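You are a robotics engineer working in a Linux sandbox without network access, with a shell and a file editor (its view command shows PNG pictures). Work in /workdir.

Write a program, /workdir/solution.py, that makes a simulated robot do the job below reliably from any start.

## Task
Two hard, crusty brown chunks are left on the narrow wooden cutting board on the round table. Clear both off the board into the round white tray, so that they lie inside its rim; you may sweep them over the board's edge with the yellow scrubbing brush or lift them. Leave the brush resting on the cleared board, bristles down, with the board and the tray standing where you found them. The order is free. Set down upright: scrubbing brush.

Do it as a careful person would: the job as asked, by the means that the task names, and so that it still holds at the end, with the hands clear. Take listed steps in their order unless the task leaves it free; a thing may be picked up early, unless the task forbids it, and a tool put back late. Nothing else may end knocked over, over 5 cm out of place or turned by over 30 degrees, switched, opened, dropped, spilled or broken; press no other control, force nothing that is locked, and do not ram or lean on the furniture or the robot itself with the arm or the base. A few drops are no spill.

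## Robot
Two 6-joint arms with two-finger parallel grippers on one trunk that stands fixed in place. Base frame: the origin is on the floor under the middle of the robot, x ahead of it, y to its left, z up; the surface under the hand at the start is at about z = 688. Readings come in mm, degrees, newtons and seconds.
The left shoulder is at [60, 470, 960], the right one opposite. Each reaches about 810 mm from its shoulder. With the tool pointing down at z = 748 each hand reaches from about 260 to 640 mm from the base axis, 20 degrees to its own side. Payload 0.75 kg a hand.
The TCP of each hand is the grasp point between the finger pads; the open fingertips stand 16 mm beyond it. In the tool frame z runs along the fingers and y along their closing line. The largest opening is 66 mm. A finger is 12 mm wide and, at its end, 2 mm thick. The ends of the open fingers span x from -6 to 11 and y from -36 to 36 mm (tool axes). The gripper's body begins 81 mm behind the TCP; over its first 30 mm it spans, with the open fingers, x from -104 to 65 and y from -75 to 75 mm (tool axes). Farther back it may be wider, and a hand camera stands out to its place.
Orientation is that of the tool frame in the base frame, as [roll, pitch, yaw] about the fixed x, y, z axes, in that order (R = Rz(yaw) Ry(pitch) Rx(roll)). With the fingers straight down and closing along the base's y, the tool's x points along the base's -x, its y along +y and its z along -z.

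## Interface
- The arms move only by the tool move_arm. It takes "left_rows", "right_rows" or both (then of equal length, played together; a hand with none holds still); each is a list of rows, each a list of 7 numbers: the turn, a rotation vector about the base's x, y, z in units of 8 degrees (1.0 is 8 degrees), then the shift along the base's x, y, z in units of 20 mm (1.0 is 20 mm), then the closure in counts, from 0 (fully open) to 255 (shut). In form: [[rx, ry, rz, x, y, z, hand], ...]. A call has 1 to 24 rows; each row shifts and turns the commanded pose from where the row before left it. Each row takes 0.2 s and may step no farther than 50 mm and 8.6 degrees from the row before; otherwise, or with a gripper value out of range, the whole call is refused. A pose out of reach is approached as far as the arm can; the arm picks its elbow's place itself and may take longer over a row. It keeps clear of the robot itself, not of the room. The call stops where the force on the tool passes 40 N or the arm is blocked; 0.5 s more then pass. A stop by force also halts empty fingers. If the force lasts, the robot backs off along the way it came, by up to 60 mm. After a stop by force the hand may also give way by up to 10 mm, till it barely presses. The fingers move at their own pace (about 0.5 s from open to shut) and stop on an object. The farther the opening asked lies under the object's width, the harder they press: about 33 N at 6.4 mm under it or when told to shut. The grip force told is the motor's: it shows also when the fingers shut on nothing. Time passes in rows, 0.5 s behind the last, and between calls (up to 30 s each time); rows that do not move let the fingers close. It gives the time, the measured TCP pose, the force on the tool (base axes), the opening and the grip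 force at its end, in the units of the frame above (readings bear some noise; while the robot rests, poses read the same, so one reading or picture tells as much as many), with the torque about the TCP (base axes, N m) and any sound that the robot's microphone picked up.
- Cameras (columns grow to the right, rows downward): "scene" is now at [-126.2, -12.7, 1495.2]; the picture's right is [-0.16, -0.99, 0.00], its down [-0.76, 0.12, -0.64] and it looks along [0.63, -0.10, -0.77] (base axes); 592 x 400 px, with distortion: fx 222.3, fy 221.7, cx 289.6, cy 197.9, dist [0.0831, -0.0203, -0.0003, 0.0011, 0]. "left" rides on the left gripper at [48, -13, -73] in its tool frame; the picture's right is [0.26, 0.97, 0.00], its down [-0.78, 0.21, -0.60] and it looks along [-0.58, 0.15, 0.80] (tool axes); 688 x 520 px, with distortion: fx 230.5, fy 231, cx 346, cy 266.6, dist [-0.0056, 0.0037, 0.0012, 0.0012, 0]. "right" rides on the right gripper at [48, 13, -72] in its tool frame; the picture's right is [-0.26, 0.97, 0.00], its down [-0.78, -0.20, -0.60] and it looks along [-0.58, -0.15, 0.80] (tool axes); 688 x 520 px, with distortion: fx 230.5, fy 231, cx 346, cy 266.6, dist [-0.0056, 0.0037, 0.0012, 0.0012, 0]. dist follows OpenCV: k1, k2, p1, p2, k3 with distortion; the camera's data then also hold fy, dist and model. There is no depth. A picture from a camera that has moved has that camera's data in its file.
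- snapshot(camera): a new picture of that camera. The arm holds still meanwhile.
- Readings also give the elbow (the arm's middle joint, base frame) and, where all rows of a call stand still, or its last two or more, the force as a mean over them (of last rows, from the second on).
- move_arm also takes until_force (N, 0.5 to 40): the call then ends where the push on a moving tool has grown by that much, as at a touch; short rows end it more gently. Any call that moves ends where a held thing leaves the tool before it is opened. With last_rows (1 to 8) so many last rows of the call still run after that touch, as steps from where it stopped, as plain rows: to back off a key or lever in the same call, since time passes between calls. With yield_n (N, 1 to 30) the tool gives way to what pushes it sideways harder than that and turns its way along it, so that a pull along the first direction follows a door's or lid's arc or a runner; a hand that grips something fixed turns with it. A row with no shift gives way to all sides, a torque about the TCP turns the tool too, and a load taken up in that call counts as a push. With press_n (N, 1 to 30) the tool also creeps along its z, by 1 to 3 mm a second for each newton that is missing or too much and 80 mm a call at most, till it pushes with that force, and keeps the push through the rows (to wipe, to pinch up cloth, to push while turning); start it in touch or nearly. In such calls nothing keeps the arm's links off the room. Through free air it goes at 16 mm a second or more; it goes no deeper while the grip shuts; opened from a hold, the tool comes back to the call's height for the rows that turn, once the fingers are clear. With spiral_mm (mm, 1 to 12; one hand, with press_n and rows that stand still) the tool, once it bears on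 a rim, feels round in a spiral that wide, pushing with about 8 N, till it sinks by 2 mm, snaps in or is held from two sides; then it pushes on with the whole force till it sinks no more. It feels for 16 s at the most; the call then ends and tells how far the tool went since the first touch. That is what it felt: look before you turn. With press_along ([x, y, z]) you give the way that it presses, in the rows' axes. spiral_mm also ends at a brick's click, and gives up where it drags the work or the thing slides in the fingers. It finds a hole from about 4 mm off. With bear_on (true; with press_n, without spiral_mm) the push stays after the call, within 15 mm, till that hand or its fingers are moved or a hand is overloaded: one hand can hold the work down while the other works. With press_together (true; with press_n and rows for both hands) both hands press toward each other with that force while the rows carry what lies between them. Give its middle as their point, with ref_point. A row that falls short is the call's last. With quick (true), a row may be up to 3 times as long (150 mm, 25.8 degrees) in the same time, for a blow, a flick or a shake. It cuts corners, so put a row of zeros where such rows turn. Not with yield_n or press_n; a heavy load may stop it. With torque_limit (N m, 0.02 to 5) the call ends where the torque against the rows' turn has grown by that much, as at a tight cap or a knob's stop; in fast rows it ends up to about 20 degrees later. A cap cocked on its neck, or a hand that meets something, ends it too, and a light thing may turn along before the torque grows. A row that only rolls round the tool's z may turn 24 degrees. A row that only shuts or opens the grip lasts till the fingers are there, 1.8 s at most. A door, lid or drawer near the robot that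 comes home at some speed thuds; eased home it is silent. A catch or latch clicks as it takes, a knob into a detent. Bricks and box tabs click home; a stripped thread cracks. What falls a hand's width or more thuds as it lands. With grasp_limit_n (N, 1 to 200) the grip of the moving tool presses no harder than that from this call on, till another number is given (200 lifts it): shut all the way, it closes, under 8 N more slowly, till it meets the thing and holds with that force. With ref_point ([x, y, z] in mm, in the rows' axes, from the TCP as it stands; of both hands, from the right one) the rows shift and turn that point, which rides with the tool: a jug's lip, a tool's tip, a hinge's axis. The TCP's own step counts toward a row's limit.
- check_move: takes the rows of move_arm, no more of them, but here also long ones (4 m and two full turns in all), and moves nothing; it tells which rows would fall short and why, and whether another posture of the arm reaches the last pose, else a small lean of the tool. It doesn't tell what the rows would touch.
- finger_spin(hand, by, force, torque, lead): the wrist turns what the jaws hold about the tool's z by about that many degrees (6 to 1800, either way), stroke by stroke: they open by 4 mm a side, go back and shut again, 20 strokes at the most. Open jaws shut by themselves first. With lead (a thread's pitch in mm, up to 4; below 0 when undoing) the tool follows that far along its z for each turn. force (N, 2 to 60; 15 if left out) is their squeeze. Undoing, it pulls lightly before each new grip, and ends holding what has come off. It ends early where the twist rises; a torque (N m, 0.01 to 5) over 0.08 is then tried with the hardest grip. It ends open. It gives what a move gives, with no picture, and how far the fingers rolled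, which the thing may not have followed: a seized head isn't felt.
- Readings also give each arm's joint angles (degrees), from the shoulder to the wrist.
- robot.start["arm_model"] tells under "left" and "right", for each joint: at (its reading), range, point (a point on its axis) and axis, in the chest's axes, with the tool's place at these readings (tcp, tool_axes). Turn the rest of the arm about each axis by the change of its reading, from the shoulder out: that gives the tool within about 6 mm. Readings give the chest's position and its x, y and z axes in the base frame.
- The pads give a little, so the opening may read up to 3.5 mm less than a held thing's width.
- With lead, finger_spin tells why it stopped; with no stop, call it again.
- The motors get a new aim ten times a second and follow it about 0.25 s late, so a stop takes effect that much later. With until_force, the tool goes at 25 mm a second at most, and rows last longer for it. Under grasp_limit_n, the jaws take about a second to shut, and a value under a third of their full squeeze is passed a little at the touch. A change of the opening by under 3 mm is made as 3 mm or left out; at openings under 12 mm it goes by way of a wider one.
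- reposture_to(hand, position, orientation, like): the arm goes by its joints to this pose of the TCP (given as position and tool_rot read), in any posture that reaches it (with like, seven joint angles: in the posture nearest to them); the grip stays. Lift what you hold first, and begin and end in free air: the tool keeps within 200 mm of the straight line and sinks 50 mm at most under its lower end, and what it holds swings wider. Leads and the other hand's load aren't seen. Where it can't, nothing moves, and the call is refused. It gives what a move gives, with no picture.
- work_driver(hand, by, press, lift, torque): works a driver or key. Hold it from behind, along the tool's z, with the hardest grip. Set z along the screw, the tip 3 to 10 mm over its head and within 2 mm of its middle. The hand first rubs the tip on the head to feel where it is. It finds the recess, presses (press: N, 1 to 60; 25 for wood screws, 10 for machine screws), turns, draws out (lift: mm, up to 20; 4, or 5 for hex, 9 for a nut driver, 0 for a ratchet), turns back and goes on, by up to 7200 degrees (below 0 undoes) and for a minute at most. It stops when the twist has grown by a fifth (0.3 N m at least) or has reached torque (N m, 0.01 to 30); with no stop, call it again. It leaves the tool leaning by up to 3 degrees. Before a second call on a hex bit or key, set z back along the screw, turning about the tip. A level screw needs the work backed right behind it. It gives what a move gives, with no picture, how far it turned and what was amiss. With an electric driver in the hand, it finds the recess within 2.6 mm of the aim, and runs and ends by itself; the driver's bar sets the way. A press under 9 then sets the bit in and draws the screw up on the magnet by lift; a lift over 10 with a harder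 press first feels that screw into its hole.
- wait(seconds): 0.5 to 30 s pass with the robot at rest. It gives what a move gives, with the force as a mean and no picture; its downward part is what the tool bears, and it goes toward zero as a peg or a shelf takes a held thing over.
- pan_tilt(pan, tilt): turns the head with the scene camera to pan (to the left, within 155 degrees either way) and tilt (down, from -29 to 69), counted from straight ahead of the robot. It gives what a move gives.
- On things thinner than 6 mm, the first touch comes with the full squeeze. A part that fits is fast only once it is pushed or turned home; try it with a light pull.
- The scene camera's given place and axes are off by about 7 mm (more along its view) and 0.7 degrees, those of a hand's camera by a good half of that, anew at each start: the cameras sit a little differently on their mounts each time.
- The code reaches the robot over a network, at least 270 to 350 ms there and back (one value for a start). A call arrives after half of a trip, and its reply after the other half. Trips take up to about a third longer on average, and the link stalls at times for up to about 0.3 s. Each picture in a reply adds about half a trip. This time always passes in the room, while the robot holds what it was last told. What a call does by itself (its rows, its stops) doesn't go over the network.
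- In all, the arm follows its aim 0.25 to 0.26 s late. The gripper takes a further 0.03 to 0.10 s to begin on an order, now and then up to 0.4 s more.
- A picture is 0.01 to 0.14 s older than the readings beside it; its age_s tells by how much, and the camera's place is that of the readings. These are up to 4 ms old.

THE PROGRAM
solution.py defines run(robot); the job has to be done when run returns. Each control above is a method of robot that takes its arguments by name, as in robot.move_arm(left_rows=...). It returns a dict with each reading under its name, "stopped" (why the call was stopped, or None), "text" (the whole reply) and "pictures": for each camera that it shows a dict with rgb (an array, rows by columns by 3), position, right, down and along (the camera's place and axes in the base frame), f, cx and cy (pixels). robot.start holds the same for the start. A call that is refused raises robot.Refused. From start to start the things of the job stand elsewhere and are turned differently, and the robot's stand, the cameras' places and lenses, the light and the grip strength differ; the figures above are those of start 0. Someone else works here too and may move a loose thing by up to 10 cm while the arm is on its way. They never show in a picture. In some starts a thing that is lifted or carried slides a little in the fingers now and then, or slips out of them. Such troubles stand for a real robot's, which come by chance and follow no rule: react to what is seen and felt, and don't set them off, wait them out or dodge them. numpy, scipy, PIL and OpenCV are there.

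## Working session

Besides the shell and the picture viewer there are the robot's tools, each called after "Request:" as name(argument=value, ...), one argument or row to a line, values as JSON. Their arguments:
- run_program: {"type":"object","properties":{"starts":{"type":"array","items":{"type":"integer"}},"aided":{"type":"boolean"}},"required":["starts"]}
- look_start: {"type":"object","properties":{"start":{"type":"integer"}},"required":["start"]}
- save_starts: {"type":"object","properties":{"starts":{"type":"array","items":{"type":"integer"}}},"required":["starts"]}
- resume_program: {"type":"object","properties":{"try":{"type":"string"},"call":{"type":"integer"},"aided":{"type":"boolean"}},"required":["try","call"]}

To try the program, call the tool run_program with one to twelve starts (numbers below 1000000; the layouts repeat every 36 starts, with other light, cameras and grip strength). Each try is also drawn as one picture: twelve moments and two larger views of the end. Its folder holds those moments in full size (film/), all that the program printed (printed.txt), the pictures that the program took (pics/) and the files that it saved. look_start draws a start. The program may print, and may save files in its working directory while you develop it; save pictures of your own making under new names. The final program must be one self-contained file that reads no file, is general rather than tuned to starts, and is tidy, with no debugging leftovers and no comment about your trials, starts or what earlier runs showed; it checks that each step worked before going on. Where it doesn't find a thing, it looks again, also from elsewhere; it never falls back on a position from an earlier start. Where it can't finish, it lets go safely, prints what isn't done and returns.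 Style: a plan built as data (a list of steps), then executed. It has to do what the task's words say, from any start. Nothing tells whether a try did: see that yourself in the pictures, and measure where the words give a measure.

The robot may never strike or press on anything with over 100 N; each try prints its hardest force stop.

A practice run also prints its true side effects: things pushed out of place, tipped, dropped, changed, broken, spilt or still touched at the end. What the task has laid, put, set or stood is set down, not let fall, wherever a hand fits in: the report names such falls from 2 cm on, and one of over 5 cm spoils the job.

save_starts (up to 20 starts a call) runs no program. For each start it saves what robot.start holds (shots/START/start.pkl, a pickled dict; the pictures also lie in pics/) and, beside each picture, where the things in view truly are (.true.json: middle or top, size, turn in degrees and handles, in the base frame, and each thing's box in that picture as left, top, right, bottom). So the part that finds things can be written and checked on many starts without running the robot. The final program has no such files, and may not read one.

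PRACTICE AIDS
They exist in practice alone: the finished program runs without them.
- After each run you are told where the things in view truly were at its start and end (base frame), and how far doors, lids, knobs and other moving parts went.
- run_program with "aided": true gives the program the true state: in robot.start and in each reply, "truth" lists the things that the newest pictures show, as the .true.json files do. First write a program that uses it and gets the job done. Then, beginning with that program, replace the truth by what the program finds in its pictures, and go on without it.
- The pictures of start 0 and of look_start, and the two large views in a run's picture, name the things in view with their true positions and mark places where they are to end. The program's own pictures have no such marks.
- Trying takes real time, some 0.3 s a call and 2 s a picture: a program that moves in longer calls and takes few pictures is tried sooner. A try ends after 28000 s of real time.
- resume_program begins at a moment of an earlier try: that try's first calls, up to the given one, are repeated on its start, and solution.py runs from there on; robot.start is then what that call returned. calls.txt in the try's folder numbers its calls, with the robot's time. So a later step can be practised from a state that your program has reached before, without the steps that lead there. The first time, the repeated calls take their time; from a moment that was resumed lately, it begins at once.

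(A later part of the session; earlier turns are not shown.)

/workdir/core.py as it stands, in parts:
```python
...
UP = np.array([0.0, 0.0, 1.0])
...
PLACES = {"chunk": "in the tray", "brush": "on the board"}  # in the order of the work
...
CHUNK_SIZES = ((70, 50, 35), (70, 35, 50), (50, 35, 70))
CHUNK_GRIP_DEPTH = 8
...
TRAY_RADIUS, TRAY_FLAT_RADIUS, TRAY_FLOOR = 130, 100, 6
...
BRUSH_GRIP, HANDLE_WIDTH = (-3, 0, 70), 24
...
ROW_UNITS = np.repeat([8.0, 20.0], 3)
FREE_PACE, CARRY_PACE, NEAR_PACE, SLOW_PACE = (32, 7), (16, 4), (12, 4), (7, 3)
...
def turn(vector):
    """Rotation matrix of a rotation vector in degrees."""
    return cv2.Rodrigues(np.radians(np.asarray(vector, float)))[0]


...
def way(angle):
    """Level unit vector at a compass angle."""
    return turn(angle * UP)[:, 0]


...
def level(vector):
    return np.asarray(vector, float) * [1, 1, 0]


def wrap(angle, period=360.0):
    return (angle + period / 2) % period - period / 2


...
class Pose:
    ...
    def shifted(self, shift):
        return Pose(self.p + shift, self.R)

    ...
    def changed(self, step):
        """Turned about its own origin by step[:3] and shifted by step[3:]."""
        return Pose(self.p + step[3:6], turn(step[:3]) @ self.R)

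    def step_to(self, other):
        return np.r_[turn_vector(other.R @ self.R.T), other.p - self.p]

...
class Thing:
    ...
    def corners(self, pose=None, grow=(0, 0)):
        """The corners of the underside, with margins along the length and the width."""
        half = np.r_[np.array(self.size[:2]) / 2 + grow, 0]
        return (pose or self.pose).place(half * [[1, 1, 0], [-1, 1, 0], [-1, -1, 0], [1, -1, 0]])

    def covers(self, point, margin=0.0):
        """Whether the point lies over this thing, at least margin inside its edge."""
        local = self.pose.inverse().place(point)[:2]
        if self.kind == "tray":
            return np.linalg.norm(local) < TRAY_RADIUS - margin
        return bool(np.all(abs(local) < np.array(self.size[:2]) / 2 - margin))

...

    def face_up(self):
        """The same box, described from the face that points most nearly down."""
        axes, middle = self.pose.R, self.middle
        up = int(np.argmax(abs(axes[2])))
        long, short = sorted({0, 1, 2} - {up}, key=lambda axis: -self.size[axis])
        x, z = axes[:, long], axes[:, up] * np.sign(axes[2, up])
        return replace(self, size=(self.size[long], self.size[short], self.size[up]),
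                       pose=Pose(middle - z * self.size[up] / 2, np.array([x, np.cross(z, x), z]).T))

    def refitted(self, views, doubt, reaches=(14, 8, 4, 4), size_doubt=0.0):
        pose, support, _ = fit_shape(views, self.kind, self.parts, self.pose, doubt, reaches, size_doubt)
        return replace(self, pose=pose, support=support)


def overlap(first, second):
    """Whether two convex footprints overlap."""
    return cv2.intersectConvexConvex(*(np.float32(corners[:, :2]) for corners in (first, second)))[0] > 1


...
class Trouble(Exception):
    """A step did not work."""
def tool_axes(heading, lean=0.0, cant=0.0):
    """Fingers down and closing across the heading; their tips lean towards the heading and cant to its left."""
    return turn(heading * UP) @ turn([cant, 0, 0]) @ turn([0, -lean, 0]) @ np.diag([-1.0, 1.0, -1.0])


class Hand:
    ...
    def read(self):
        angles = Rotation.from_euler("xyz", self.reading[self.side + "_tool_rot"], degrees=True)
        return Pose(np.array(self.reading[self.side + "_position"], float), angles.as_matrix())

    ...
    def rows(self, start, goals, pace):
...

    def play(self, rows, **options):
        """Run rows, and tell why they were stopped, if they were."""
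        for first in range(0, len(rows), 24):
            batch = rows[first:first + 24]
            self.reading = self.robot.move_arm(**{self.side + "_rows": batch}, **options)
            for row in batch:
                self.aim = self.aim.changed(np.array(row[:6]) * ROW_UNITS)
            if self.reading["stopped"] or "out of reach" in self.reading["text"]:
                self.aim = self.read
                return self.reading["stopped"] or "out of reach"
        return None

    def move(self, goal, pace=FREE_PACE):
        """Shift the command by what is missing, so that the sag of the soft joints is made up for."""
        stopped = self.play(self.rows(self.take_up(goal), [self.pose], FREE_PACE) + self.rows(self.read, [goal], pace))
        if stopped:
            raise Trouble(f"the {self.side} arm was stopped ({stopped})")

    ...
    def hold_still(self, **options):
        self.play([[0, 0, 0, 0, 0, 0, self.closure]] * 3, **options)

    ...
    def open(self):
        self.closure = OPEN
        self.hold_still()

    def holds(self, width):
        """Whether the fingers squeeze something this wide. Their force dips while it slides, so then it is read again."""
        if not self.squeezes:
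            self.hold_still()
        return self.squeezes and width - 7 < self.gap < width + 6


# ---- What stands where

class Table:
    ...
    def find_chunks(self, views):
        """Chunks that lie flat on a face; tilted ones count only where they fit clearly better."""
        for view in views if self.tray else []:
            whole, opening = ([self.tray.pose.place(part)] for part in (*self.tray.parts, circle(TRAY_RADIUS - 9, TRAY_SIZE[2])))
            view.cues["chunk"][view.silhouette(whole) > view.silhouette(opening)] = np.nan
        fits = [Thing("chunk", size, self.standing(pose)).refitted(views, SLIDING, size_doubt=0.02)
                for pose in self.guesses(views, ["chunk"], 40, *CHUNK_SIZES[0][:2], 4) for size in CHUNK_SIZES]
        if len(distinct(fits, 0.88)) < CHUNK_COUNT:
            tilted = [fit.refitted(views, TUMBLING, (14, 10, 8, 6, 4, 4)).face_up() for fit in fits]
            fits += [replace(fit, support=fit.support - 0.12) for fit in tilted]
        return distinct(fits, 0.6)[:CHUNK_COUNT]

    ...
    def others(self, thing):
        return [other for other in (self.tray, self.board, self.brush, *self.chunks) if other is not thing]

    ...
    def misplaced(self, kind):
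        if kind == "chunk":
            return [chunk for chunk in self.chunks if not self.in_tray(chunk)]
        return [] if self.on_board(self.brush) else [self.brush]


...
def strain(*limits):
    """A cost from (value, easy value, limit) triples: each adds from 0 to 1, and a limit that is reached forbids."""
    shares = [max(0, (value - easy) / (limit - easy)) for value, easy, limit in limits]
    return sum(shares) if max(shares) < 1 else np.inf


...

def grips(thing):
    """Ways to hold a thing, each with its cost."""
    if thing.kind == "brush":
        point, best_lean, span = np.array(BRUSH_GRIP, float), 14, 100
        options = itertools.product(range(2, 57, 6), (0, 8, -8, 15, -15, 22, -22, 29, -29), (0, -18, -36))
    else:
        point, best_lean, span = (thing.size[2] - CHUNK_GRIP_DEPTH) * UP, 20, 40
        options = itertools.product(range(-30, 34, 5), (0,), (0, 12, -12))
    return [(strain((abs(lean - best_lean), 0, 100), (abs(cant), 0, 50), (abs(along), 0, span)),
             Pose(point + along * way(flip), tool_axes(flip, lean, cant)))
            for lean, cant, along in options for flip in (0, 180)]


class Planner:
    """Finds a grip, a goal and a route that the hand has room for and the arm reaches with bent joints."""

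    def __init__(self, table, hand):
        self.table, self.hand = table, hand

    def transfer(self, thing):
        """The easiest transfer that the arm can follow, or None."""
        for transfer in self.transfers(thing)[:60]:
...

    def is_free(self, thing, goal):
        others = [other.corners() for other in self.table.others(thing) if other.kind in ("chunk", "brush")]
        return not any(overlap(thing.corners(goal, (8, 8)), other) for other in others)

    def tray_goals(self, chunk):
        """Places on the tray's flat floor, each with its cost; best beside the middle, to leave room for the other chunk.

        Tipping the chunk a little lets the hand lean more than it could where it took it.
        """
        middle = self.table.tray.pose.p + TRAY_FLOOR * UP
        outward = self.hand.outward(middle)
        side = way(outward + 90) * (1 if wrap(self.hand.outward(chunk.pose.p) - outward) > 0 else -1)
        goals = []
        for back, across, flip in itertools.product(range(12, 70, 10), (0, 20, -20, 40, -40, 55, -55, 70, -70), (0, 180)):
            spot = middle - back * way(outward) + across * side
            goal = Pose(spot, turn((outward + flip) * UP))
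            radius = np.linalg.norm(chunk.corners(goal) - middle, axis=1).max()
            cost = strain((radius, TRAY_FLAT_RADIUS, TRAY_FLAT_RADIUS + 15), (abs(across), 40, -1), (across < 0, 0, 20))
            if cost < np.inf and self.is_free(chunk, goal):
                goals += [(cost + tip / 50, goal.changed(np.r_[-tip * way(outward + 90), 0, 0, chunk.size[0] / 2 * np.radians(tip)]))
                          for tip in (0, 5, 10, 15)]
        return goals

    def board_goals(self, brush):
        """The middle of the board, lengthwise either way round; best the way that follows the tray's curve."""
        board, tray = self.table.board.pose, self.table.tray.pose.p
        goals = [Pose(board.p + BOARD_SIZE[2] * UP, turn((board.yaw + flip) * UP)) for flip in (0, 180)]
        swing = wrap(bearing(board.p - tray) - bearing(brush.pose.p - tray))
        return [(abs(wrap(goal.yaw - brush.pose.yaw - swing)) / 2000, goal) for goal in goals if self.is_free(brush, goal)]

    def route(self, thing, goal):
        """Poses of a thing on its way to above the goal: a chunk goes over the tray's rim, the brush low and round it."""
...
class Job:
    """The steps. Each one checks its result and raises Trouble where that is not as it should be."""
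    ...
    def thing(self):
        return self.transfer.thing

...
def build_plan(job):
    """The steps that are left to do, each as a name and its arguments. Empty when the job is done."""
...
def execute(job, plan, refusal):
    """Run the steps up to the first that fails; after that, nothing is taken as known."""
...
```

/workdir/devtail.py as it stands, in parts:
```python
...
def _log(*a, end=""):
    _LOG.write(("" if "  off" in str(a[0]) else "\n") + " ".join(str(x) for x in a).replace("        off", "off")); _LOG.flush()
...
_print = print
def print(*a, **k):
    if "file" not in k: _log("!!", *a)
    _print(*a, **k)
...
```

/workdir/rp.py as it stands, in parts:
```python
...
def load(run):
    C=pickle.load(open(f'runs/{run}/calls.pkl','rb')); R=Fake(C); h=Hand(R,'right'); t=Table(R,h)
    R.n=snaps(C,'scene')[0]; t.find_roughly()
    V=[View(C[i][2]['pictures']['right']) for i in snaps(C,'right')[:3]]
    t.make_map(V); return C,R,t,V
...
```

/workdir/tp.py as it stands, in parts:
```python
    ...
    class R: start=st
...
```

```bash
cd /workdir && grep -n "" runs/018_start20/dev.txt | sed -n '56,100p;198,229p' | grep -v "look err" | cut -c1-190; python3 - <<'EOF'
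import pickle
c=pickle.load(open('/workdir/runs/018_start20/calls.pkl','rb'))
for i,(n,k,r) in enumerate(c):
    if n=='move_arm':
        extra=[l for l in r['text'].splitlines() if not any(l.startswith(p) for p in ('clock','left_','right_','chest','head','right joints','left joints'))]
        if extra: print(i,extra)
    if n=='check_move': print(i, r['text'][:200])
EOF
```

```text
56:   play#41 2 t63.5 true[631.9 -47.9 772.1] lag[-3.7 -0.7 -2.2] Fz3.5 gap23.4/24.0  off [ 0.  0. -0.  1.  1.  4.]
57:   play#42 2 t64.8 true[632.7 -47.4 771.6] lag[-1.7  0.8  2.3] Fz7.4 gap23.4/24.3  off [ 1. -0. -0.  2.  2.  4.]
58:   play#43 2 t66.0 true[632.7 -47.4 771.6] lag[0.4 2.4 7.3] Fz6.8 gap23.4/24.5  off [ 1. -1. -0.  2.  2.  5.]
59:   play#44 2 t67.3 true[632.2 -47.7 771.6] lag[ 1.9  3.6 12.3] Fz7.7 gap23.4/24.5  off [ 0. -0. -0.  2.  1.  5.]
60:   play#45 3 t69.4 true[631.6 -47.7 771.9] lag[0. 0. 0.] Fz1.1 gap65.9/0.0 out of reach 
61:   play#46 5 t71.3 true[627.1 -51.2 791.5] lag[ -9.6  -7.  -47.7] Fz-9.6 gap65.9/0.1  off [  0.  -0.  -0.  -4.  -4. -25.]
62:   play#47 4 t72.9 true[596.7 -78.9 875.6] lag[ -4.   -3.8 -41. ] Fz-5.0 gap65.9/0.0  off [ 0. -1.  0.  6.  3.  7.]
63:== survey  
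64:   play#48 12 t76.2 true[274.2 -58.1 980.3] lag[  0.5  -5.1 -29.7] Fz-6.9 gap65.9/0.1  off [-0. -0.  0.  4. -1. 11.]
66:   play#50 5 t79.4 true[ 373.   -90.5 1021.1] lag[ -3.2  -4.3 -12.3] Fz-7.2 gap65.9/0.0  off [ 1. -1.  0. -4.  1. 12.]
68:   play#52 8 t83.2 true[ 495.8 -165.4  983.7] lag[ -1.9  -3.8 -15. ] Fz5.8 gap65.9/0.1  off [ 2. -3.  0. -1. -2. 35.]
70:   found
71:      tray(260, 260, 52) p[460.8  83.6 699. ] yaw 0.0 tilt 0 s 0.98
72:      board(260, 100, 13) p[331.7 -64.6 699. ] yaw 135.1 tilt 0 s 0.89
73:      brush(163, 63, 84) p[656.6 -29.6 699. ] yaw -135.8 tilt 0 s 0.98
74:      chunk(70, 50, 35) p[290.5 -21.4 712. ] yaw 44.6 tilt 0 s 0.97
75:      chunk(70, 50, 35) p[ 374.8 -106.4  712. ] yaw 44.6 tilt 0 s 0.94 []
76:NORMAL
77:== choose ('chunk',) 
78:   grip [ 0.  0. 27.] [ 0.42  0.   -0.91] tilt 25 goal [404.  73. 705.] 54 slack 180 46
79:== approach  chunk(70, 50, 35) p[290.5 -21.4 712. ] yaw 44.6 tilt 0 s 0.97
80:   play#55 10 t90.5 true[282.3 -34.4 897.7] lag[ 0.9 -6.1 -6.9] Fz5.4 gap65.9/0.0  off [ 2. -2. -0.  2. -3. 32.]
81:   play#56 3 t91.9 true[277.7 -32.  840.2] lag[-1.4 -6.2 -7.4] Fz5.5 gap65.9/0.1  off [-0. -0.  0. -2. -0. -0.]
83:   refit chunk(70, 50, 35) p[290.1 -21.2 712. ] yaw 44.6 tilt 0 s 0.99 [ 0.   0.   0.  -0.5  0.2  0. ]
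84:   play#58 5 t95.0 true[287.5 -24.  790.9] lag[ -3.9  -8.8 -12.4] Fz5.0 gap65.9/0.0  off [-1.  1.  0. -3. -3. -6.]
85:   play#59 2 t96.2 true[289.9 -21.  793.2] lag[ -5.8 -12.6 -28.9] Fz-5.5 gap65.9/0.0  off [-0.  0. -0. -0.  0. -4.]
87:   refit chunk(70, 50, 35) p[290.4 -21.7 712. ] yaw 44.5 tilt 0 s 0.99 [ 0.   0.  -0.2  0.4 -0.4  0. ]
88:   play#61 3 t98.8 true[290.6 -21.1 777.1] lag[-2.7 -5.4 -9. ] Fz6.6 gap65.9/0.1  off [-0.  0.  0.  0.  1. -4.]
90:   refit chunk(70, 50, 35) p[290.5 -21.9 712. ] yaw 44.6 tilt 0 s 0.95 [ 0.   0.   0.1  0.1 -0.2  0. ]
91:   play#63 2 t101.2 true[292.8 -23.6 768.8] lag[ 0.4 -5.3 -8.5] Fz5.7 gap65.9/0.1  off [-1. -0. -0.  2. -2. -5.]
92:   play#64 2 t102.5 true[289.5 -23.4 766.9] lag[ -2.4 -11.2 -27.7] Fz-7.7 gap65.9/0.0  off [-0.  0. -0. -1. -2. -7.]
93:   play#65 2 t103.8 true[289.6 -23.5 770.5] lag[ -3.3 -12.8 -31.2] Fz-9.4 gap65.9/0.1  off [-0.  0. -0. -1. -2. -3.]
94:== take  chunk(70, 50, 35) p[290.5 -21.9 712. ] yaw 44.6 tilt 0 s 0.97
95:   play#66 2 t105.0 true[288.6 -26.2 757.3] lag[-1.  -7.8 -9.5] Fz5.8 gap65.9/0.0  off [-1.  0. -0. -2. -4. -8.]
96:   play#67 2 t106.3 true[287.1 -24.5 744.7] lag[ -3.3  -8.1 -10.7] Fz7.2 gap65.9/0.0  off [-1.  1.  1. -3. -3. -8.]
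97:   play#68 2 t107.5 true[288.1 -25.5 731.7] lag[ -4.4  -8.9 -11.5] Fz7.2 gap65.9/0.0  off [-1.  1. -0. -2. -4. -8.]
99:   refit chunk(70, 50, 35) p[289.9 -22.  712. ] yaw 44.9 tilt 0 s 0.69 [ 0.   0.   0.3 -0.6 -0.1  0. ]
100:   play#70 3 t111.0 true[289.4 -23.6 732.3] lag[ -3.1  -7.  -10.9] Fz5.3 gap49.0/3.3  
198:== choose ('brush',) 
199:   check: right hand would fall short: row 4, 5 (row 4: the arm can't take that pose from this posture; short by 18.0 mm and 6.0 degrees; an
200:   grip [ 3.30000000e+01 -4.40872848e-15  7.00000000e+01] [-0.77  0.   -0.64] tilt 50 goal [332. -64. 712.] -45 slack 44 117
201:== approach  brush(163, 63, 84) p[656.4 -29.5 699. ] yaw -135.7 tilt 0 s 0.94
202:   play#143 7 t225.2 true[608.4 -73.1 886.3] lag[ -7.6 -10.  -31.4] Fz4.1 gap65.6/0.0  off [ 0.  1.  0. -5. -2. -0.]
203:   play#144 2 t226.4 true[615.3 -72.4 851.9] lag[ -5.1 -10.6 -30.7] Fz6.1 gap65.6/0.0  off [ -0.   1.  -1.   2.  -1. -10.]
205:   refit brush(163, 63, 84) p[659.9 -30.9 699. ] yaw -134.8 tilt 0 s 0.95 [ 0.   0.   0.9  3.4 -1.4  0. ]
206:   play#146 5 t229.7 true[634.3 -56.  810.3] lag[ -4.2  -9.9 -30. ] Fz6.1 gap65.6/0.1  off [ -1.   1.   0.  -1.  -1. -17.]
207:   play#147 3 t231.2 true[634.1 -57.4 809.5] lag[ -7.3 -13.1 -56.6] Fz-7.1 gap65.6/0.1  off [ -1.   1.  -0.  -1.  -2. -17.]
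209:   refit brush(163, 63, 84) p[654.9 -32.2 699. ] yaw -135.7 tilt 0 s 0.96 [ 0.   0.  -0.9 -3.9 -0.3  0. ]
210:   play#149 2 t233.6 true[634.3 -53.8 808.9] lag[ -6.4 -13.7 -58.8] Fz-9.3 gap65.6/0.1  off [ 0.  0.  0.  1. -1. -2.]
212:   refit brush(163, 63, 84) p[655.2 -32.  699. ] yaw -135.5 tilt 0 s 0.96 [ 0.   0.   0.3 -1.8 -1.9  0. ]
213:   play#151 3 t236.2 true[628.3 -57.7 777.7] lag[ -4. -13. -31.] Fz8.4 gap65.6/0.1  off [ -1.   2.  -0.  -5.  -4. -26.]
214:   play#152 4 t237.9 true[630.1 -54.5 782.3] lag[ -8.7 -15.  -58.5] Fz-6.5 gap65.6/0.0  off [ -1.   1.  -0.  -3.  -1. -22.]
215:   play#153 3 t239.3 true[632.9 -53.  797.6] lag[ -9.3 -14.7 -64.9] Fz-10.1 gap65.6/0.0  off [-0.  0. -0. -1.  0. -6.]
216:   play#154 2 t240.6 true[634.6 -51.1 808.2] lag[ -8.3 -12.5 -60.7] Fz-10.6 gap65.6/0.1  off [ 0. -0.  0.  1.  2.  4.]
217:== take  brush(163, 63, 84) p[657.  -30.2 699. ] yaw -135.5 tilt 0 s 0.94
218:   play#155 2 t241.9 true[632.7 -51.  806.2] lag[ -9.1 -10.2 -57.7] Fz-8.6 gap65.6/0.1  off [ 0. -0.  0. -1.  2.  3.]
219:   play#156 3 t243.3 true[628.1 -57.2 776.5] lag[ -6.9  -8.9 -29.6] Fz7.5 gap65.6/0.0  off [ -1.   2.  -0.  -5.  -4. -25.]
220:   play#157 3 t244.8 true[628.6 -56.8 751.6] lag[ -8.   -9.8 -30.5] Fz9.6 gap65.6/0.0  off [ -1.   1.   0.  -5.  -3. -20.]
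222:   refit brush(163, 63, 84) p[657.2 -33.2 699. ] yaw -136.4 tilt 0 s 0.90 [ 0.   0.  -0.9  0.1 -3.   0. ]
223:   play#159 3 t247.9 true[630.  -56.4 751.5] lag[ -6.6  -9.4 -30.6] Fz8.3 gap61.4/3.8  
224:   play#160 3 t249.3 true[630.2 -56.3 751.5] lag[ -6.4  -9.3 -30.6] Fz8.5 gap60.8/23.5  
225:!! Trouble in take: the brush is not in the grip
226:== let_go  
227:   play#161 3 t250.8 true[631.  -56.4 751.9] lag[ -5.6  -9.4 -30.2] Fz8.6 gap65.9/0.0  
228:   play#162 10 t253.7 true[628.4 -58.7 819.7] lag[ -8.5 -11.9 -60.7] Fz-9.2 gap65.9/0.0  off [ -1.   2.  -0.  -3.  -2. -29.]
229:   play#163 3 t255.1 true[628.4 -58.8 820.2] lag[ -8.5 -12.  -60.2] Fz-8.5 gap65.9/0.1  
10 every row is in reach
45 ['right hand out of reach, approached as far as the arm can: row 1 (row 1: the arm is stretched; short by 0.0 mm and 3.0 degrees)']
54 every row is in reach
98 every row is in reach
132 ["right hand out of reach, approached as far as the arm can: row 1 (row 1: the arm can't take that pose from this posture; short by 0.0 mm and 3.0 degrees)"]
141 right hand would fall short: row 4, 5 (row 4: the arm can't take that pose from this posture; short by 18.0 mm and 6.0 degrees; another posture of the arm reaches the last pose)
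142 every row is in reach
170 right hand would fall short: row 4, 5 (row 4: the arm can't take that pose from this posture; short by 18.0 mm and 6.0 degrees; another posture of the arm reaches the last pose)
171 every row is in reach
197 right hand would fall short: row 4, 5 (row 4: the arm can't take that pose from this posture; short by 17.0 mm and 6.0 degrees; another posture of the arm reaches the last pose)
198 every row is in reach
226 right hand would fall short: row 4 (row 4: the arm can't take that pose from this posture; short by 17.0 mm and 6.0 degrees; another posture of the arm reaches the last pose)
227 every row is in reach
260 ['stops so far: 1, the hardest at 40 N', 'stopped in row 3 (right hand): the force on the tool passed its limit at 40 N (the readings are from after the stop); the commanded pose is now the measured one']
261 ['stops so far: 1, the hardest at 40 N']
262 ['stops so far: 1, the hardest at 40 N']
263 ['stops so far: 1, the hardest at 40 N']
264 ['stops so far: 1, the hardest at 40 N']
265 ['stops so far: 1, the hardest at 40 N']
266 ['stops so far: 1, the hardest at 40 N']
267 ['stops so far: 1, the hardest at 40 N']
268 ['stops so far: 1, the hardest at 40 N']
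270 ['stops so far: 1, the hardest at 40 N']
271 ['stops so far: 1, the hardest at 40 N']
272 ['stops so far: 1, the hardest at 40 N']
273 ['stops so far: 1, the hardest at 40 N']
274 ['stops so far: 1, the hardest at 40 N']
275 ['stops so far: 1, the hardest at 40 N']
276 ['stops so far: 1, the hardest at 40 N']
277 ['stops so far: 1, the hardest at 40 N']
278 ['stops so far: 1, the hardest at 40 N']
279 ['stops so far: 1, the hardest at 40 N']
281 ['stops so far: 1, the hardest at 40 N']
283 ['stops so far: 1, the hardest at 40 N']
285 right hand would fall short: row 4, 5 (row 4: the arm can't take that pose from this posture; short by 18.0 mm and 6.0 degrees; another posture of the arm reaches the last pose)
286 every row is in reach
287 ['stops so far: 1, the hardest at 40 N']
288 ['stops so far: 1, the hardest at 40 N']
290 ['stops so far: 1, the hardest at 40 N']
291 ['stops so far: 1, the hardest at 40 N']
293 ['stops so far: 1, the hardest at 40 N']
294 ['stops so far: 1, the hardest at 40 N']
296 ['stops so far: 1, the hardest at 40 N']
297 ['stops so far: 1, the hardest at 40 N']
298 ['stops so far: 1, the hardest at 40 N']
299 ['stops so far: 1, the hardest at 40 N']
301 ['stops so far: 1, the hardest at 40 N']
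302 ['stops so far: 1, the hardest at 40 N']
303 ['stops so far: 1, the hardest at 40 N']
304 ['stops so far: 1, the hardest at 40 N']
305 ['stops so far: 1, the hardest at 40 N']
306 ['stops so far: 1, the hardest at 40 N']
307 ['stops so far: 1, the hardest at 40 N']
308 ['stops so far: 1, the hardest at 40 N']
309 ['stops so far: 1, the hardest at 40 N']
310 ['stops so far: 1, the hardest at 40 N']
312 ['stops so far: 1, the hardest at 40 N']
313 ['stops so far: 1, the hardest at 40 N']
314 ['stops so far: 1, the hardest at 40 N']
315 ['stops so far: 1, the hardest at 40 N']
316 ['stops so far: 1, the hardest at 40 N']
317 ['stops so far: 1, the hardest at 40 N']
318 ['stops so far: 1, the hardest at 40 N']
319 ['stops so far: 1, the hardest at 40 N']
320 ['stops so far: 1, the hardest at 40 N']
321 ['stops so far: 1, the hardest at 40 N']
322 ['stops so far: 1, the hardest at 40 N']
324 ['stops so far: 1, the hardest at 40 N']
326 ['stops so far: 1, the hardest at 40 N']
```

```bash
cd /workdir && grep -n "" runs/018_start21/dev.txt | sed -n '40,112p' | grep -v "look err" | grep -v refit| cut -c1-170; python3 - <<'EOF'
import pickle,glob
for f in sorted(glob.glob('/workdir/runs/0*/calls.pkl')):
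    try: c=pickle.load(open(f,'rb'))
    except Exception: continue
    for i,(n,k,r) in enumerate(c):
        if n=='move_arm' and 'out of reach' in r['text']:
            print(f.split('/')[-2],i,len(k.get('right_rows',[])),[l[48:] for l in r['text'].splitlines() if 'out of reach' in l])
EOF
```

```text
41:   play#28 3 t45.9 true[ 627.9 -185.7  765.7] lag[-4.4 -0.5 -0.8] Fz5.0 gap23.4/3.4  
42:   play#29 3 t47.3 true[ 627.9 -186.   765.5] lag[-4.4 -0.8 -1. ] Fz4.8 gap23.0/25.1  
43:== carry  brush(163, 63, 84) p[ 649.4 -161.5  696.4] yaw -134.7 tilt 0 s 1.00
44:   play#30 4 t48.9 true[ 631.1 -185.   801.1] lag[ -7.1  -4.3 -26.4] Fz-13.0 gap23.0/25.2  off [ 0. -0.  0.  5. -0. -1.]
45:   play#31 5 t50.8 true[ 647.5 -144.5  797.3] lag[-5.  -5.  -2.7] Fz4.4 gap23.0/24.7  off [-1.  1. -0. -4. -3. -5.]
46:   play#32 2 t52.0 true[ 651.  -140.3  801.4] lag[-5.4 -4.  -3.8] Fz5.0 gap23.0/25.1  off [-0.  0.  0. -0.  1. -1.]
47:   play#33 5 t53.9 true[677.2 -97.6 798.9] lag[-4.5 -3.8 -7.4] Fz4.3 gap23.0/25.6  off [ 0.  0. -0.  1.  0. -4.]
48:== set_down  brush(163, 63, 84) p[ 649.4 -161.5  696.4] yaw -134.7 tilt 0 s 1.00
50:   play#35 2 t56.2 true[678.1 -96.8 792.5] lag[-2.7 -2.8 -4.4] Fz4.1 gap23.0/24.4  off [ 0. -0. -0.  2.  1.  3.]
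51:   play#36 2 t57.4 true[678.3 -96.6 788.6] lag[-0.8 -1.6 -3.3] Fz2.7 gap23.0/24.5  off [ 0. -1. -0.  2.  1.  1.]
52:   play#37 2 t58.7 true[675.  -98.  781.2] lag[-2.1 -1.7 -5.7] Fz1.0 gap23.0/24.4  off [-0.  0. -0. -1. -0. -2.]
53:   play#38 2 t60.0 true[672.2 -98.8 769.6] lag[-5.  -2.1 -7. ] Fz7.2 gap23.0/24.6  off [-0.  1.  0. -4. -1. -7.]
54:   play#39 2 t61.2 true[675.4 -96.3 767.4] lag[-6.  -0.6 -4.2] Fz9.3 gap23.0/25.4  off [ 0. -0.  0. -1.  2.  3.]
55:   play#40 2 t62.5 true[678.1 -96.8 767.5] lag[-4.2  0.5  0.9] Fz7.1 gap22.9/24.6  off [ 0. -1. -0.  2.  1.  5.]
56:   play#41 2 t63.7 true[679.1 -96.  766.8] lag[-1.4  2.3  5.2] Fz4.5 gap22.9/25.2  off [ 0. -1. -0.  3.  2.  4.]
57:   play#42 2 t64.9 true[679.1 -96.  766.8] lag[0. 0. 0.] Fz4.3 gap22.9/24.8 out of reach 
58:!! Trouble in set_down: the right arm was stopped (out of reach)
59:== let_go  
60:   play#43 2 t66.2 true[678.8 -96.  766.7] lag[0.9 0.7 9.9] Fz4.2 gap22.9/24.8  off [ 0. -0.  0. -0.  0.  5.]
61:   play#44 3 t67.8 true[ 672.3 -101.1  750.7] lag[-5.6 -4.4 -6.1] Fz5.5 gap65.6/0.2  
62:   play#45 10 t70.6 true[680.9 -97.1 843.1] lag[ -6.8  -5.8 -43.9] Fz-8.2 gap65.6/0.1  off [-0.  1. -0.  9.  4. -3.]
63:   play#46 3 t72.1 true[681.1 -97.  844.7] lag[ -6.6  -5.7 -42.3] Fz-8.5 gap65.6/0.1  
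64:== survey  
65:   play#47 13 t75.5 true[328.5 -94.9 988.5] lag[  3.7  -4.2 -20.2] Fz-5.7 gap65.6/0.0  off [ 1. -2.  1. 10.  2. 22.]
67:   play#49 5 t78.8 true[ 411.  -143.1 1019.5] lag[-3.  -3.5 -7. ] Fz-9.0 gap65.6/0.1  off [ 0. -1.  0. -7.  1. 13.]
69:   play#51 7 t82.5 true[ 526.6 -228.3  967.3] lag[-1.1 -1.8  2.9] Fz7.2 gap65.6/0.1  off [ 1. -2. -0.  1.  1. 21.]
71:   found
72:      tray(260, 260, 52) p[526.3  18.3 696.4] yaw 0.0 tilt 0 s 0.96
73:      board(260, 100, 13) p[ 399.4 -131.   696.4] yaw 135.7 tilt 0 s 0.87
74:      brush(163, 63, 84) p[697.9 -71.3 696.4] yaw -132.1 tilt 0 s 1.00
75:      chunk(70, 50, 35) p[ 442.7 -172.   709.4] yaw 44.8 tilt 0 s 0.97
76:      chunk(70, 50, 35) p[357.4 -88.2 709.4] yaw 45.7 tilt 0 s 0.95 []
77:== choose ('brush',) 
78:   grip [ 3.30000000e+01 -4.40872848e-15  7.00000000e+01] [-0.77  0.17 -0.62] tilt 52 goal [699. -74. 696.] -134 slack 36 37
79:== approach  brush(163, 63, 84) p[697.9 -71.3 696.4] yaw -132.1 tilt 0 s 1.00
80:   play#54 8 t88.0 true[ 649.  -114.3  864.5] lag[ -5.7  -4.4 -10.2] Fz4.2 gap65.6/0.1  off [ -1.   2.   0.  -4.  -3. -19.]
81:   play#55 2 t89.4 true[ 654.2 -113.   856.5] lag[-4.5 -5.4 -7.8] Fz5.4 gap65.6/0.0  off [-0. -0. -0.  1. -1. -2.]
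84:   play#57 5 t92.4 true[667.3 -89.1 822.1] lag[-2.7 -7.8 -8.7] Fz3.9 gap65.6/0.1  off [ 0. -0. -0.  2. -2. -2.]
87:   play#59 3 t94.9 true[664.8 -86.4 805.5] lag[-3.4 -7.3 -9.7] Fz6.8 gap65.6/0.1  off [-0.  0. -0. -1.  0. -3.]
90:   play#61 2 t97.2 true[664.8 -85.9 800.5] lag[-3.3 -6.6 -7.8] Fz6.0 gap65.6/0.0  off [ 0.  0.  0. -0.  0. -1.]
91:== take  brush(163, 63, 84) p[686.9 -61.4 696.4] yaw -131.1 tilt 0 s 1.00
92:   play#62 2 t98.4 true[664.1 -86.1 793.7] lag[-4.2 -6.4 -8.5] Fz7.1 gap65.6/0.1  off [-0.  0.  0. -1.  0. -2.]
93:   play#63 2 t99.7 true[665.2 -87.1 786.1] lag[ -4.1  -7.2 -10.5] Fz7.5 gap65.6/0.0  off [-0.  0. -0. -0. -1. -3.]
94:   play#64 2 t100.9 true[664.7 -86.  778.9] lag[-3.9 -6.5 -9.1] Fz7.4 gap65.6/0.0  off [-0. -0.  0. -1.  0. -2.]
95:   play#65 2 t102.1 true[663.8 -87.1 769.3] lag[ -4.8  -7.  -11.3] Fz8.4 gap65.6/0.1  off [-0.  1. -0. -1. -1. -5.]
96:   play#66 2 t103.3 true[663.4 -84.7 764.1] lag[ -5.9  -5.  -10.1] Fz9.4 gap65.6/0.1  off [ 0.  0.  0. -2.  2. -2.]
99:   play#68 3 t109.0 true[664.9 -84.7 765. ] lag[-4.4 -5.  -9.2] Fz5.5 gap23.4/3.7  
100:   play#69 3 t110.4 true[665.6 -85.2 765.3] lag[-3.7 -5.5 -8.9] Fz4.9 gap23.2/25.1  
101:== carry  brush(163, 63, 84) p[687.1 -61.5 696.4] yaw -130.8 tilt 0 s 1.00
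102:   play#70 4 t112.0 true[666.2 -84.9 789.9] lag[ -9.4  -8.2 -45.1] Fz-12.8 gap23.2/24.8  off [ -1.   1.   0.   0.   1. -12.]
103:   play#71 2 t113.3 true[667.7 -83.5 804.8] lag[ -7.9  -6.  -42.6] Fz-11.2 gap23.2/25.2  off [-0. -0.  0.  2.  2.  3.]
104:   play#72 3 t114.7 true[670.5 -94.4 787.2] lag[ -7.5  -5.2 -12.3] Fz6.0 gap23.2/24.2  off [ -0.   1.   0.  -6.  -3. -15.]
105:   play#73 3 t116.2 true[677.4 -91.9 798.6] lag[ -7.   -6.1 -16. ] Fz5.1 gap23.2/25.0  off [-0.  0. -0.  0. -1. -4.]
106:   play#74 2 t117.4 true[681.3 -96.7 798.6] lag[ -7.1  -8.1 -42.8] Fz-11.2 gap23.2/25.0  off [ 0.  0.  0.  5.  1. -4.]
107:== set_down  brush(163, 63, 84) p[687.1 -61.5 696.4] yaw -130.8 tilt 0 s 1.00
109:   play#76 4 t120.4 true[670.2 -96.1 774.5] lag[ -6.3  -2.6 -11.7] Fz5.3 gap23.2/24.4  off [ -1.   1.   0.  -7.   1. -15.]
110:   play#77 3 t121.8 true[676.9 -98.6 782.8] lag[-11.   -6.6 -39.2] Fz-3.6 gap23.2/25.2  off [-0.  1.  0.  0. -1. -6.]
111:   play#78 3 t123.2 true[677.7 -99.7 772.3] lag[ -3.6  -5.4 -10.7] Fz6.0 gap23.2/24.9  off [-0.  0. -0.  1. -2. -6.]
112:   play#79 2 t124.5 true[677.5 -99.1 766.1] lag[-1.2 -6.2 -4.2] Fz9.1 gap23.2/25.1  off [-0.  0. -0.  1. -2. -1.]
018_start20 45 3 ['e arm can: row 1 (row 1: the arm is stretched; short by 0.0 mm and 3.0 degrees)']
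018_start20 132 3 ["e arm can: row 1 (row 1: the arm can't take that pose from this posture; short by 0.0 mm and 3.0 degrees)"]
018_start21 42 2 ['e arm can: row 2 (row 2: joint 2 at its end (1 is at the shoulder); short by 6.0 mm and 2.0 degrees)']
```

```bash
cd /workdir && python3 - <<'EOF'
s = open('core.py').read()
old = s[s.index('    def play(self, rows, **options):'):s.index('    def move(self, goal, pace=FREE_PACE):')]
new = '''    def play(self, rows, **options):
        """Run rows, keep track of the commanded pose, and tell why they were stopped, if they were."""
        for first in range(0, len(rows), 24):
            batch, lead = rows[first:first + 24], self.read.step_to(self.aim)
            self.reading = self.robot.move_arm(**{self.side + "_rows": batch}, **options)
            if self.reading["stopped"]:
                self.aim = self.read
                return self.reading["stopped"]
            if "out of reach" in self.reading["text"]:
                self.aim = self.read.changed(lead)
                return "out of reach"
            for row in batch:
                self.aim = self.aim.changed(np.array(row[:6]) * ROW_UNITS)
        return None

'''
s = s.replace(old, new)

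old = s[s.index('    def holds(self, width):'):s.index('# ---- What stands where')]
new = '''    def holds(self, width):
        """Whether the fingers squeeze something this wide. Their force dips while it slides, so then it is read again."""
        if self.gap > width - 7 and not self.squeezes:
            self.hold_still()
        return self.squeezes and width - 7 < self.gap < width + 6


'''
s = s.replace(old, new)

old = s[s.index('    def face_up(self):'):s.index('    def refitted(self')]
new = '''    def righted(self):
        """The same box, described with the most level of its narrow ways as y, and z as nearly up as can be."""
        axes, middle = self.pose.R, self.middle
        across = min(np.argsort(self.size)[:2], key=lambda axis: abs(axes[2, axis]))
        along, up = sorted({0, 1, 2} - {across}, key=lambda axis: abs(axes[2, axis]))
        y, z = axes[:, across], axes[:, up] * np.sign(axes[2, up])
        return replace(self, size=(self.size[along], self.size[across], self.size[up]),
                       pose=Pose(middle - z * self.size[up] / 2, np.array([np.cross(y, z), y, z]).T))

'''
s = s.replace(old, new).replace('.face_up()', '.righted()')

old = s[s.index('def grips(thing):'):s.index('class Planner:')]
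new = '''def grips(thing):
    """Ways to hold a thing, each with its cost. A chunk that leans on something is taken from above all the same."""
    if thing.kind == "brush":
        frame, best_lean, span = Pose(np.array(BRUSH_GRIP, float), np.eye(3)), 14, 100
        options = itertools.product(range(2, 57, 6), (0, 8, -8, 15, -15, 22, -22, 29, -29), (0, -18, -36))
    else:
        upright = turn([0, np.degrees(np.arctan2(thing.pose.R[2, 0], thing.pose.R[2, 2])), 0])
        half = thing.size[2] / 2
        point = half * UP + (half * upright[2, 2] - CHUNK_GRIP_DEPTH) * upright[:, 2]
        frame, best_lean, span = Pose(point, upright), 20, 40
        options = itertools.product(range(-30, 34, 5), (0,), (0, 12, -12))
    return [(strain((abs(lean - best_lean), 0, 100), (abs(cant), 0, 50), (abs(along), 0, span)),
             frame @ Pose(along * way(flip), tool_axes(flip, lean, cant)))
            for lean, cant, along in options for flip in (0, 180)]


'''
s = s.replace(old, new)

old = s[s.index('    def tray_goals(self, chunk):'):s.index('    def board_goals(self, brush):')]
new = '''    def tray_goals(self, chunk):
        """Places on the tray's flat floor, each with its cost; best beside the middle, to leave room for the other chunk.

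        Tipping the chunk a little lets the hand lean more than it could where it took it. One that was found leaning
        may have to be set down on an edge.
        """
        middle = self.table.tray.pose.p + TRAY_FLOOR * UP
        outward = self.hand.outward(middle)
        side = way(outward + 90) * (1 if wrap(self.hand.outward(chunk.pose.p) - outward) > 0 else -1)
        lying = replace(chunk, size=CHUNK_SIZES[0])
        tips = range(0, 16, 5) if chunk.pose.tilt < 8 else range(-75, 76, 15)
        goals = []
        for back, across, flip in itertools.product(range(12, 70, 10), (0, 20, -20, 40, -40, 55, -55, 70, -70), (0, 180)):
            spot = Pose(middle - back * way(outward) + across * side, turn((outward + flip) * UP))
            radius = np.linalg.norm(lying.corners(spot) - middle, axis=1).max()
            cost = strain((radius, TRAY_FLAT_RADIUS, TRAY_FLAT_RADIUS + 15), (abs(across), 40, -1), (across < 0, 0, 20))
            if cost < np.inf and self.is_free(chunk, lying.corners(spot, (8, 8))):
                goals += [(cost + abs(wrap(tip, 90)) / 50, chunk.tipped(spot, tip * way(outward - 90))) for tip in tips]
        return goals

'''
s = s.replace(old, new)
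old = s[s.index('    def is_free(self, thing, goal):'):s.index('    def tray_goals(self, chunk):')]
new = '''    def is_free(self, thing, footprint):
        return not any(overlap(footprint, other.corners()) for other in self.table.others(thing) if other.kind in PLACES)

'''
s = s.replace(old, new)
s = s.replace('''        return [(abs(wrap(goal.yaw - brush.pose.yaw - swing)) / 2000, goal) for goal in goals if self.is_free(brush, goal)]
''', '''        return [(abs(wrap(goal.yaw - brush.pose.yaw - swing)) / 2000, goal) for goal in goals
                if self.is_free(brush, brush.corners(goal, (8, 8)))]
''')
s = s.replace('''    def righted(self):
''', '''    def tipped(self, spot, vector):
        """The pose of this thing at a spot, turned about its middle and standing on its lowest edge."""
        pose = spot.changed(np.r_[vector, 0, 0, 0])
        return pose.shifted((spot.p[2] - self.corners(pose)[:, 2].min()) * UP - level(pose.R[:, 2]) * self.size[2] / 2)

    def righted(self):
''')
open('core.py','w').write(s)
EOF
python3 tp.py 0 2 25
cat > devdrop.py <<'EOF'

# ---- dev: let chunks go on the way
def _run(robot):
    job = Job(robot)
    rng = np.random.default_rng(int(abs(sum(robot.start["left_position"]) * 1000)) + SEED)
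    carry = job.carry
    drops = [3]
    def dropping():
        t = job.transfer
        if drops[0] and job.thing.pose.tilt < 5 and job.thing.size[2] == 35 and job.table.board.covers(job.thing.pose.p, 30):
            drops[0] -= 1
            route = job.planner.route(job.thing, t.goal)
            job.hand.move(route[0] @ t.grip, CARRY_PACE)
            d = rng.uniform(25, 80)
            share = d / np.linalg.norm(level(route[-1].p - route[0].p))
            pose = route[0].changed(share * route[0].step_to(route[-1])).changed(np.r_[0, 0, rng.uniform(-25, 25), 0, 0, 0])
            job.hand.move(pose @ t.grip, CARRY_PACE)
            job.hand.open()
            _log("DROP", round(d)); _print("DROP", round(d))
            raise Trouble("dropped")
        carry()
    job.carry = dropping
    for _ in range(10):
        execute(job, [s for s in build_plan(job)][:7], robot.Refused)
        if job.surveyed and not job.table.misplaced("chunk"):
            print("Done"); return
    print("Not done", job.undone)
SEED = 0
EOF
cat core.py devtail.py devdrop.py > solution.py; python3 -m py_compile solution.py
```

```text
0 [chunk grip 25/0/c0 rel 30 at [-30. -40.] sl 207,51 b 10,31 bq 0] [chunk grip 25/0/c0 rel 25 at [-42.  40.] sl 179,46 b 15,38 bq 10] [brush grip 14/-3/c0 rel 14 at [-195.   17.] sl 63,104 b 50,61 bq 30] 2.4
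2 [chunk grip 25/0/c0 rel 30 at [-30. -40.] sl 207,51 b 10,31 bq 0] [chunk grip 25/0/c0 rel 25 at [-42.  40.] sl 179,46 b 15,38 bq 10] [brush grip 20/-3/c15 rel 20 at [-195.   17.] sl 39,152 b 54,39 bq 36] 2.2
25 [chunk grip 20/0/c0 rel 30 at [-29. -40.] sl 240,102 b 11,20 bq -0] [chunk grip 20/0/c0 rel 25 at [-40.  40.] sl 210,96 b 17,27 bq 11] [brush grip 20/-3/c0 rel 20 at [-194.   20.] sl 77,147 b 40,57 bq -4] 2.3
```

Request:
run_program(
  starts=[0,1,3,4,25,21],
)

```text
start 0: the program ran to its end; ended at 251 s after 157 calls; force stops 0; side effects: none; picture: runs/019_start0/film.png
truly, at the start (base frame, mm): panela block middle [375.0, -106.0, 730.0], turned -135.0 degrees; coffee tray top [460.0, 84.0, 705.0], turned -135.0 degrees; panela block middle [290.0, -21.0, 730.0], turned -135.0 degrees; scrubbing brush middle [552.0, -138.0, 741.0], turned 27.0 degrees; fruit board middle [332.0, -64.0, 706.0], turned -45.0 degrees; fabric flower bouquet middle [621.0, 147.0, 941.0], turned -134.0 degrees; round tray middle [460.0, 84.0, 726.0], turned -135.0 degrees; glass vase middle [677.0, 167.0, 800.0], turned -135.0 degrees
truly, at the end (base frame, mm): panela block middle [476.0, 37.0, 723.0], turned -125.0 degrees; coffee tray top [460.0, 84.0, 705.0], turned -135.0 degrees; panela block middle [409.0, 84.0, 723.0], turned -126.0 degrees; scrubbing brush middle [552.0, -138.0, 741.0], turned 27.0 degrees; fruit board middle [333.0, -63.0, 706.0], turned -45.0 degrees; round tray middle [460.0, 84.0, 726.0], turned -135.0 degrees; fabric flower bouquet middle [621.0, 147.0, 941.0], turned -134.0 degrees; wicker basket middle [820.0, -410.0, 931.0], turned -135.0 degrees; glass vase middle [677.0, 167.0, 800.0], turned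 -135.0 degrees
DROP 29
Trouble in carry: dropped
DROP 77
Trouble in carry: dropped
Done

start 1: the program ran to its end; ended at 291 s after 169 calls; force stops 0; side effects: none; picture: runs/019_start1/film.png
truly, at the start (base frame, mm): panela block middle [375.0, -106.0, 730.0], turned -135.0 degrees; coffee tray top [460.0, 84.0, 705.0], turned -135.0 degrees; panela block middle [290.0, -21.0, 730.0], turned -135.0 degrees; scrubbing brush middle [553.0, -116.0, 741.0], turned 41.0 degrees; fruit board middle [332.0, -64.0, 706.0], turned -45.0 degrees; fabric flower bouquet middle [621.0, 147.0, 941.0], turned -134.0 degrees; round tray middle [460.0, 84.0, 726.0], turned -135.0 degrees; glass vase middle [677.0, 168.0, 800.0], turned -135.0 degrees
truly, at the end (base frame, mm): panela block middle [399.0, -68.0, 749.0], turned -136.0 degrees; coffee tray top [460.0, 84.0, 705.0], turned -135.0 degrees; panela block middle [405.0, 84.0, 740.0], turned -2.0 degrees; scrubbing brush middle [553.0, -116.0, 741.0], turned 41.0 degrees; fruit board middle [333.0, -63.0, 706.0], turned -45.0 degrees; round tray middle [460.0, 84.0, 726.0], turned -135.0 degrees; fabric flower bouquet middle [621.0, 147.0, 941.0], turned -134.0 degrees; glass vase middle [677.0, 168.0, 800.0], turned -135.0 degrees; wicker basket middle [820.0, -410.0, 931.0], turned -135.0 degrees
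Trouble in carry: the right arm was stopped (stopped in row 1 (right hand): the held thing left the tool; the commanded pose is now the measured one)
DROP 45
Trouble in carry: dropped
DROP 73
Trouble in carry: dropped
Trouble in carry: the right arm was stopped (stopped in row 6 (right hand): the held thing left the tool; the commanded pose is now the measured one)
Not done a chunk is not in the tray, a brush is not on the board

start 3: the program ran to its end; ended at 306 s after 183 calls; force stops 0; side effects: none; picture: runs/019_start3/film.png
truly, at the start (base frame, mm): panela block middle [410.0, -141.0, 730.0], turned -135.0 degrees; coffee tray top [495.0, 48.0, 705.0], turned -135.0 degrees; panela block middle [325.0, -56.0, 730.0], turned -135.0 degrees; scrubbing brush middle [592.0, -163.0, 741.0], turned -122.0 degrees; fruit board middle [368.0, -99.0, 706.0], turned -45.0 degrees; fabric flower bouquet middle [656.0, 112.0, 941.0], turned -134.0 degrees; round tray middle [495.0, 48.0, 726.0], turned -135.0 degrees; glass vase middle [713.0, 132.0, 800.0], turned -135.0 degrees
truly, at the end (base frame, mm): panela block middle [500.0, -8.0, 723.0], turned -131.0 degrees; coffee tray top [496.0, 49.0, 705.0], turned -135.0 degrees; panela block middle [348.0, -10.0, 749.0], turned -165.0 degrees; scrubbing brush middle [592.0, -163.0, 741.0], turned -122.0 degrees; fruit board middle [368.0, -99.0, 706.0], turned -45.0 degrees; round tray middle [496.0, 49.0, 726.0], turned -135.0 degrees; fabric flower bouquet middle [656.0, 112.0, 941.0], turned -134.0 degrees; glass vase middle [713.0, 132.0, 800.0], turned -135.0 degrees
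DROP 51
Trouble in carry: dropped
DROP 26
Trouble in carry: dropped
Trouble in survey: not found: a chunk
Trouble in carry: the right arm was stopped (stopped in row 6 (right hand): the held thing left the tool; the commanded pose is now the measured one)
Trouble in carry: the right arm was stopped (stopped in row 6 (right hand): the held thing left the tool; the commanded pose is now the measured one)
Not done a chunk is not in the tray, a brush is not on the board

start 4: the program ran to its end; ended at 284 s after 171 calls; force stops 0; side effects: none; picture: runs/019_start4/film.png
truly, at the start (base frame, mm): panela block middle [446.0, -177.0, 730.0], turned -135.0 degrees; coffee tray top [531.0, 13.0, 705.0], turned -135.0 degrees; panela block middle [361.0, -92.0, 730.0], turned -135.0 degrees; scrubbing brush middle [620.0, -192.0, 741.0], turned 42.0 degrees; fruit board middle [403.0, -134.0, 706.0], turned -45.0 degrees; round tray middle [531.0, 13.0, 726.0], turned -135.0 degrees; fabric flower bouquet middle [692.0, 77.0, 941.0], turned -134.0 degrees
truly, at the end (base frame, mm): panela block middle [504.0, -141.0, 742.0], turned -135.0 degrees; coffee tray top [530.0, 8.0, 705.0], turned -132.0 degrees; panela block middle [475.0, 5.0, 730.0], turned -124.0 degrees; scrubbing brush middle [620.0, -192.0, 741.0], turned 42.0 degrees; fruit board middle [403.0, -135.0, 706.0], turned -45.0 degrees; round tray middle [530.0, 8.0, 726.0], turned -132.0 degrees; fabric flower bouquet middle [692.0, 77.0, 941.0], turned -134.0 degrees; glass vase middle [748.0, 97.0, 800.0], turned -135.0 degrees; wicker basket middle [891.0, -481.0, 931.0], turned -135.0 degrees
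DROP 34
Trouble in carry: dropped
DROP 77
Trouble in carry: dropped
Trouble in take: the chunk is no longer where it was
Trouble in carry: the chunk is not in the grip
Not done a chunk is not in the tray, a brush is not on the board

start 25: the program ran to its end; ended at 288 s after 183 calls; force stops 0; side effects: none; picture: runs/019_start25/film.png
truly, at the start (base frame, mm): panela block middle [340.0, -141.0, 730.0], turned -135.0 degrees; coffee tray top [425.0, 48.0, 705.0], turned -135.0 degrees; panela block middle [255.0, -56.0, 730.0], turned -135.0 degrees; scrubbing brush middle [547.0, -132.0, 741.0], turned -135.0 degrees; fruit board middle [297.0, -99.0, 706.0], turned -45.0 degrees; fabric flower bouquet middle [585.0, 112.0, 941.0], turned -134.0 degrees; round tray middle [425.0, 48.0, 726.0], turned -135.0 degrees; glass vase middle [642.0, 132.0, 800.0], turned -135.0 degrees
truly, at the end (base frame, mm): panela block middle [447.0, 12.0, 723.0], turned -121.0 degrees; coffee tray top [425.0, 59.0, 705.0], turned -132.0 degrees; panela block middle [379.0, 67.0, 730.0], turned -120.0 degrees; scrubbing brush middle [547.0, -132.0, 741.0], turned -135.0 degrees; fruit board middle [297.0, -99.0, 706.0], turned -45.0 degrees; fabric flower bouquet middle [585.0, 112.0, 941.0], turned -134.0 degrees; round tray middle [425.0, 59.0, 726.0], turned -132.0 degrees; glass vase middle [642.0, 132.0, 800.0], turned -135.0 degrees; wicker basket middle [785.0, -445.0, 931.0], turned -135.0 degrees
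Trouble in carry: the right arm was stopped (stopped in row 6 (right hand): the held thing left the tool; the commanded pose is now the measured one)
DROP 53
Trouble in carry: dropped
Trouble in carry: the right arm was stopped (stopped in row 6 (right hand): the held thing left the tool; the commanded pose is now the measured one)
Done

start 21: the program ran to its end; ended at 260 s after 163 calls; force stops 0; side effects: none; picture: runs/019_start21/film.png
truly, at the start (base frame, mm): panela block middle [446.0, -177.0, 730.0], turned -135.0 degrees; coffee tray top [531.0, 13.0, 705.0], turned -135.0 degrees; panela block middle [361.0, -92.0, 730.0], turned -135.0 degrees; scrubbing brush middle [653.0, -167.0, 741.0], turned -135.0 degrees; fruit board middle [403.0, -134.0, 706.0], turned -45.0 degrees; fabric flower bouquet middle [692.0, 77.0, 941.0], turned -134.0 degrees; round tray middle [531.0, 13.0, 726.0], turned -135.0 degrees
truly, at the end (base frame, mm): panela block middle [535.0, -41.0, 723.0], turned -134.0 degrees; coffee tray top [531.0, 13.0, 705.0], turned -135.0 degrees; panela block middle [479.0, 15.0, 730.0], turned -134.0 degrees; scrubbing brush middle [653.0, -167.0, 741.0], turned -135.0 degrees; fruit board middle [403.0, -134.0, 706.0], turned -45.0 degrees; round tray middle [531.0, 13.0, 726.0], turned -135.0 degrees; fabric flower bouquet middle [692.0, 77.0, 941.0], turned -134.0 degrees; wicker basket middle [891.0, -481.0, 931.0], turned -135.0 degrees; glass vase middle [748.0, 97.0, 800.0], turned -135.0 degrees
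DROP 79
Trouble in carry: dropped
DROP 78
Trouble in carry: dropped
Done
```

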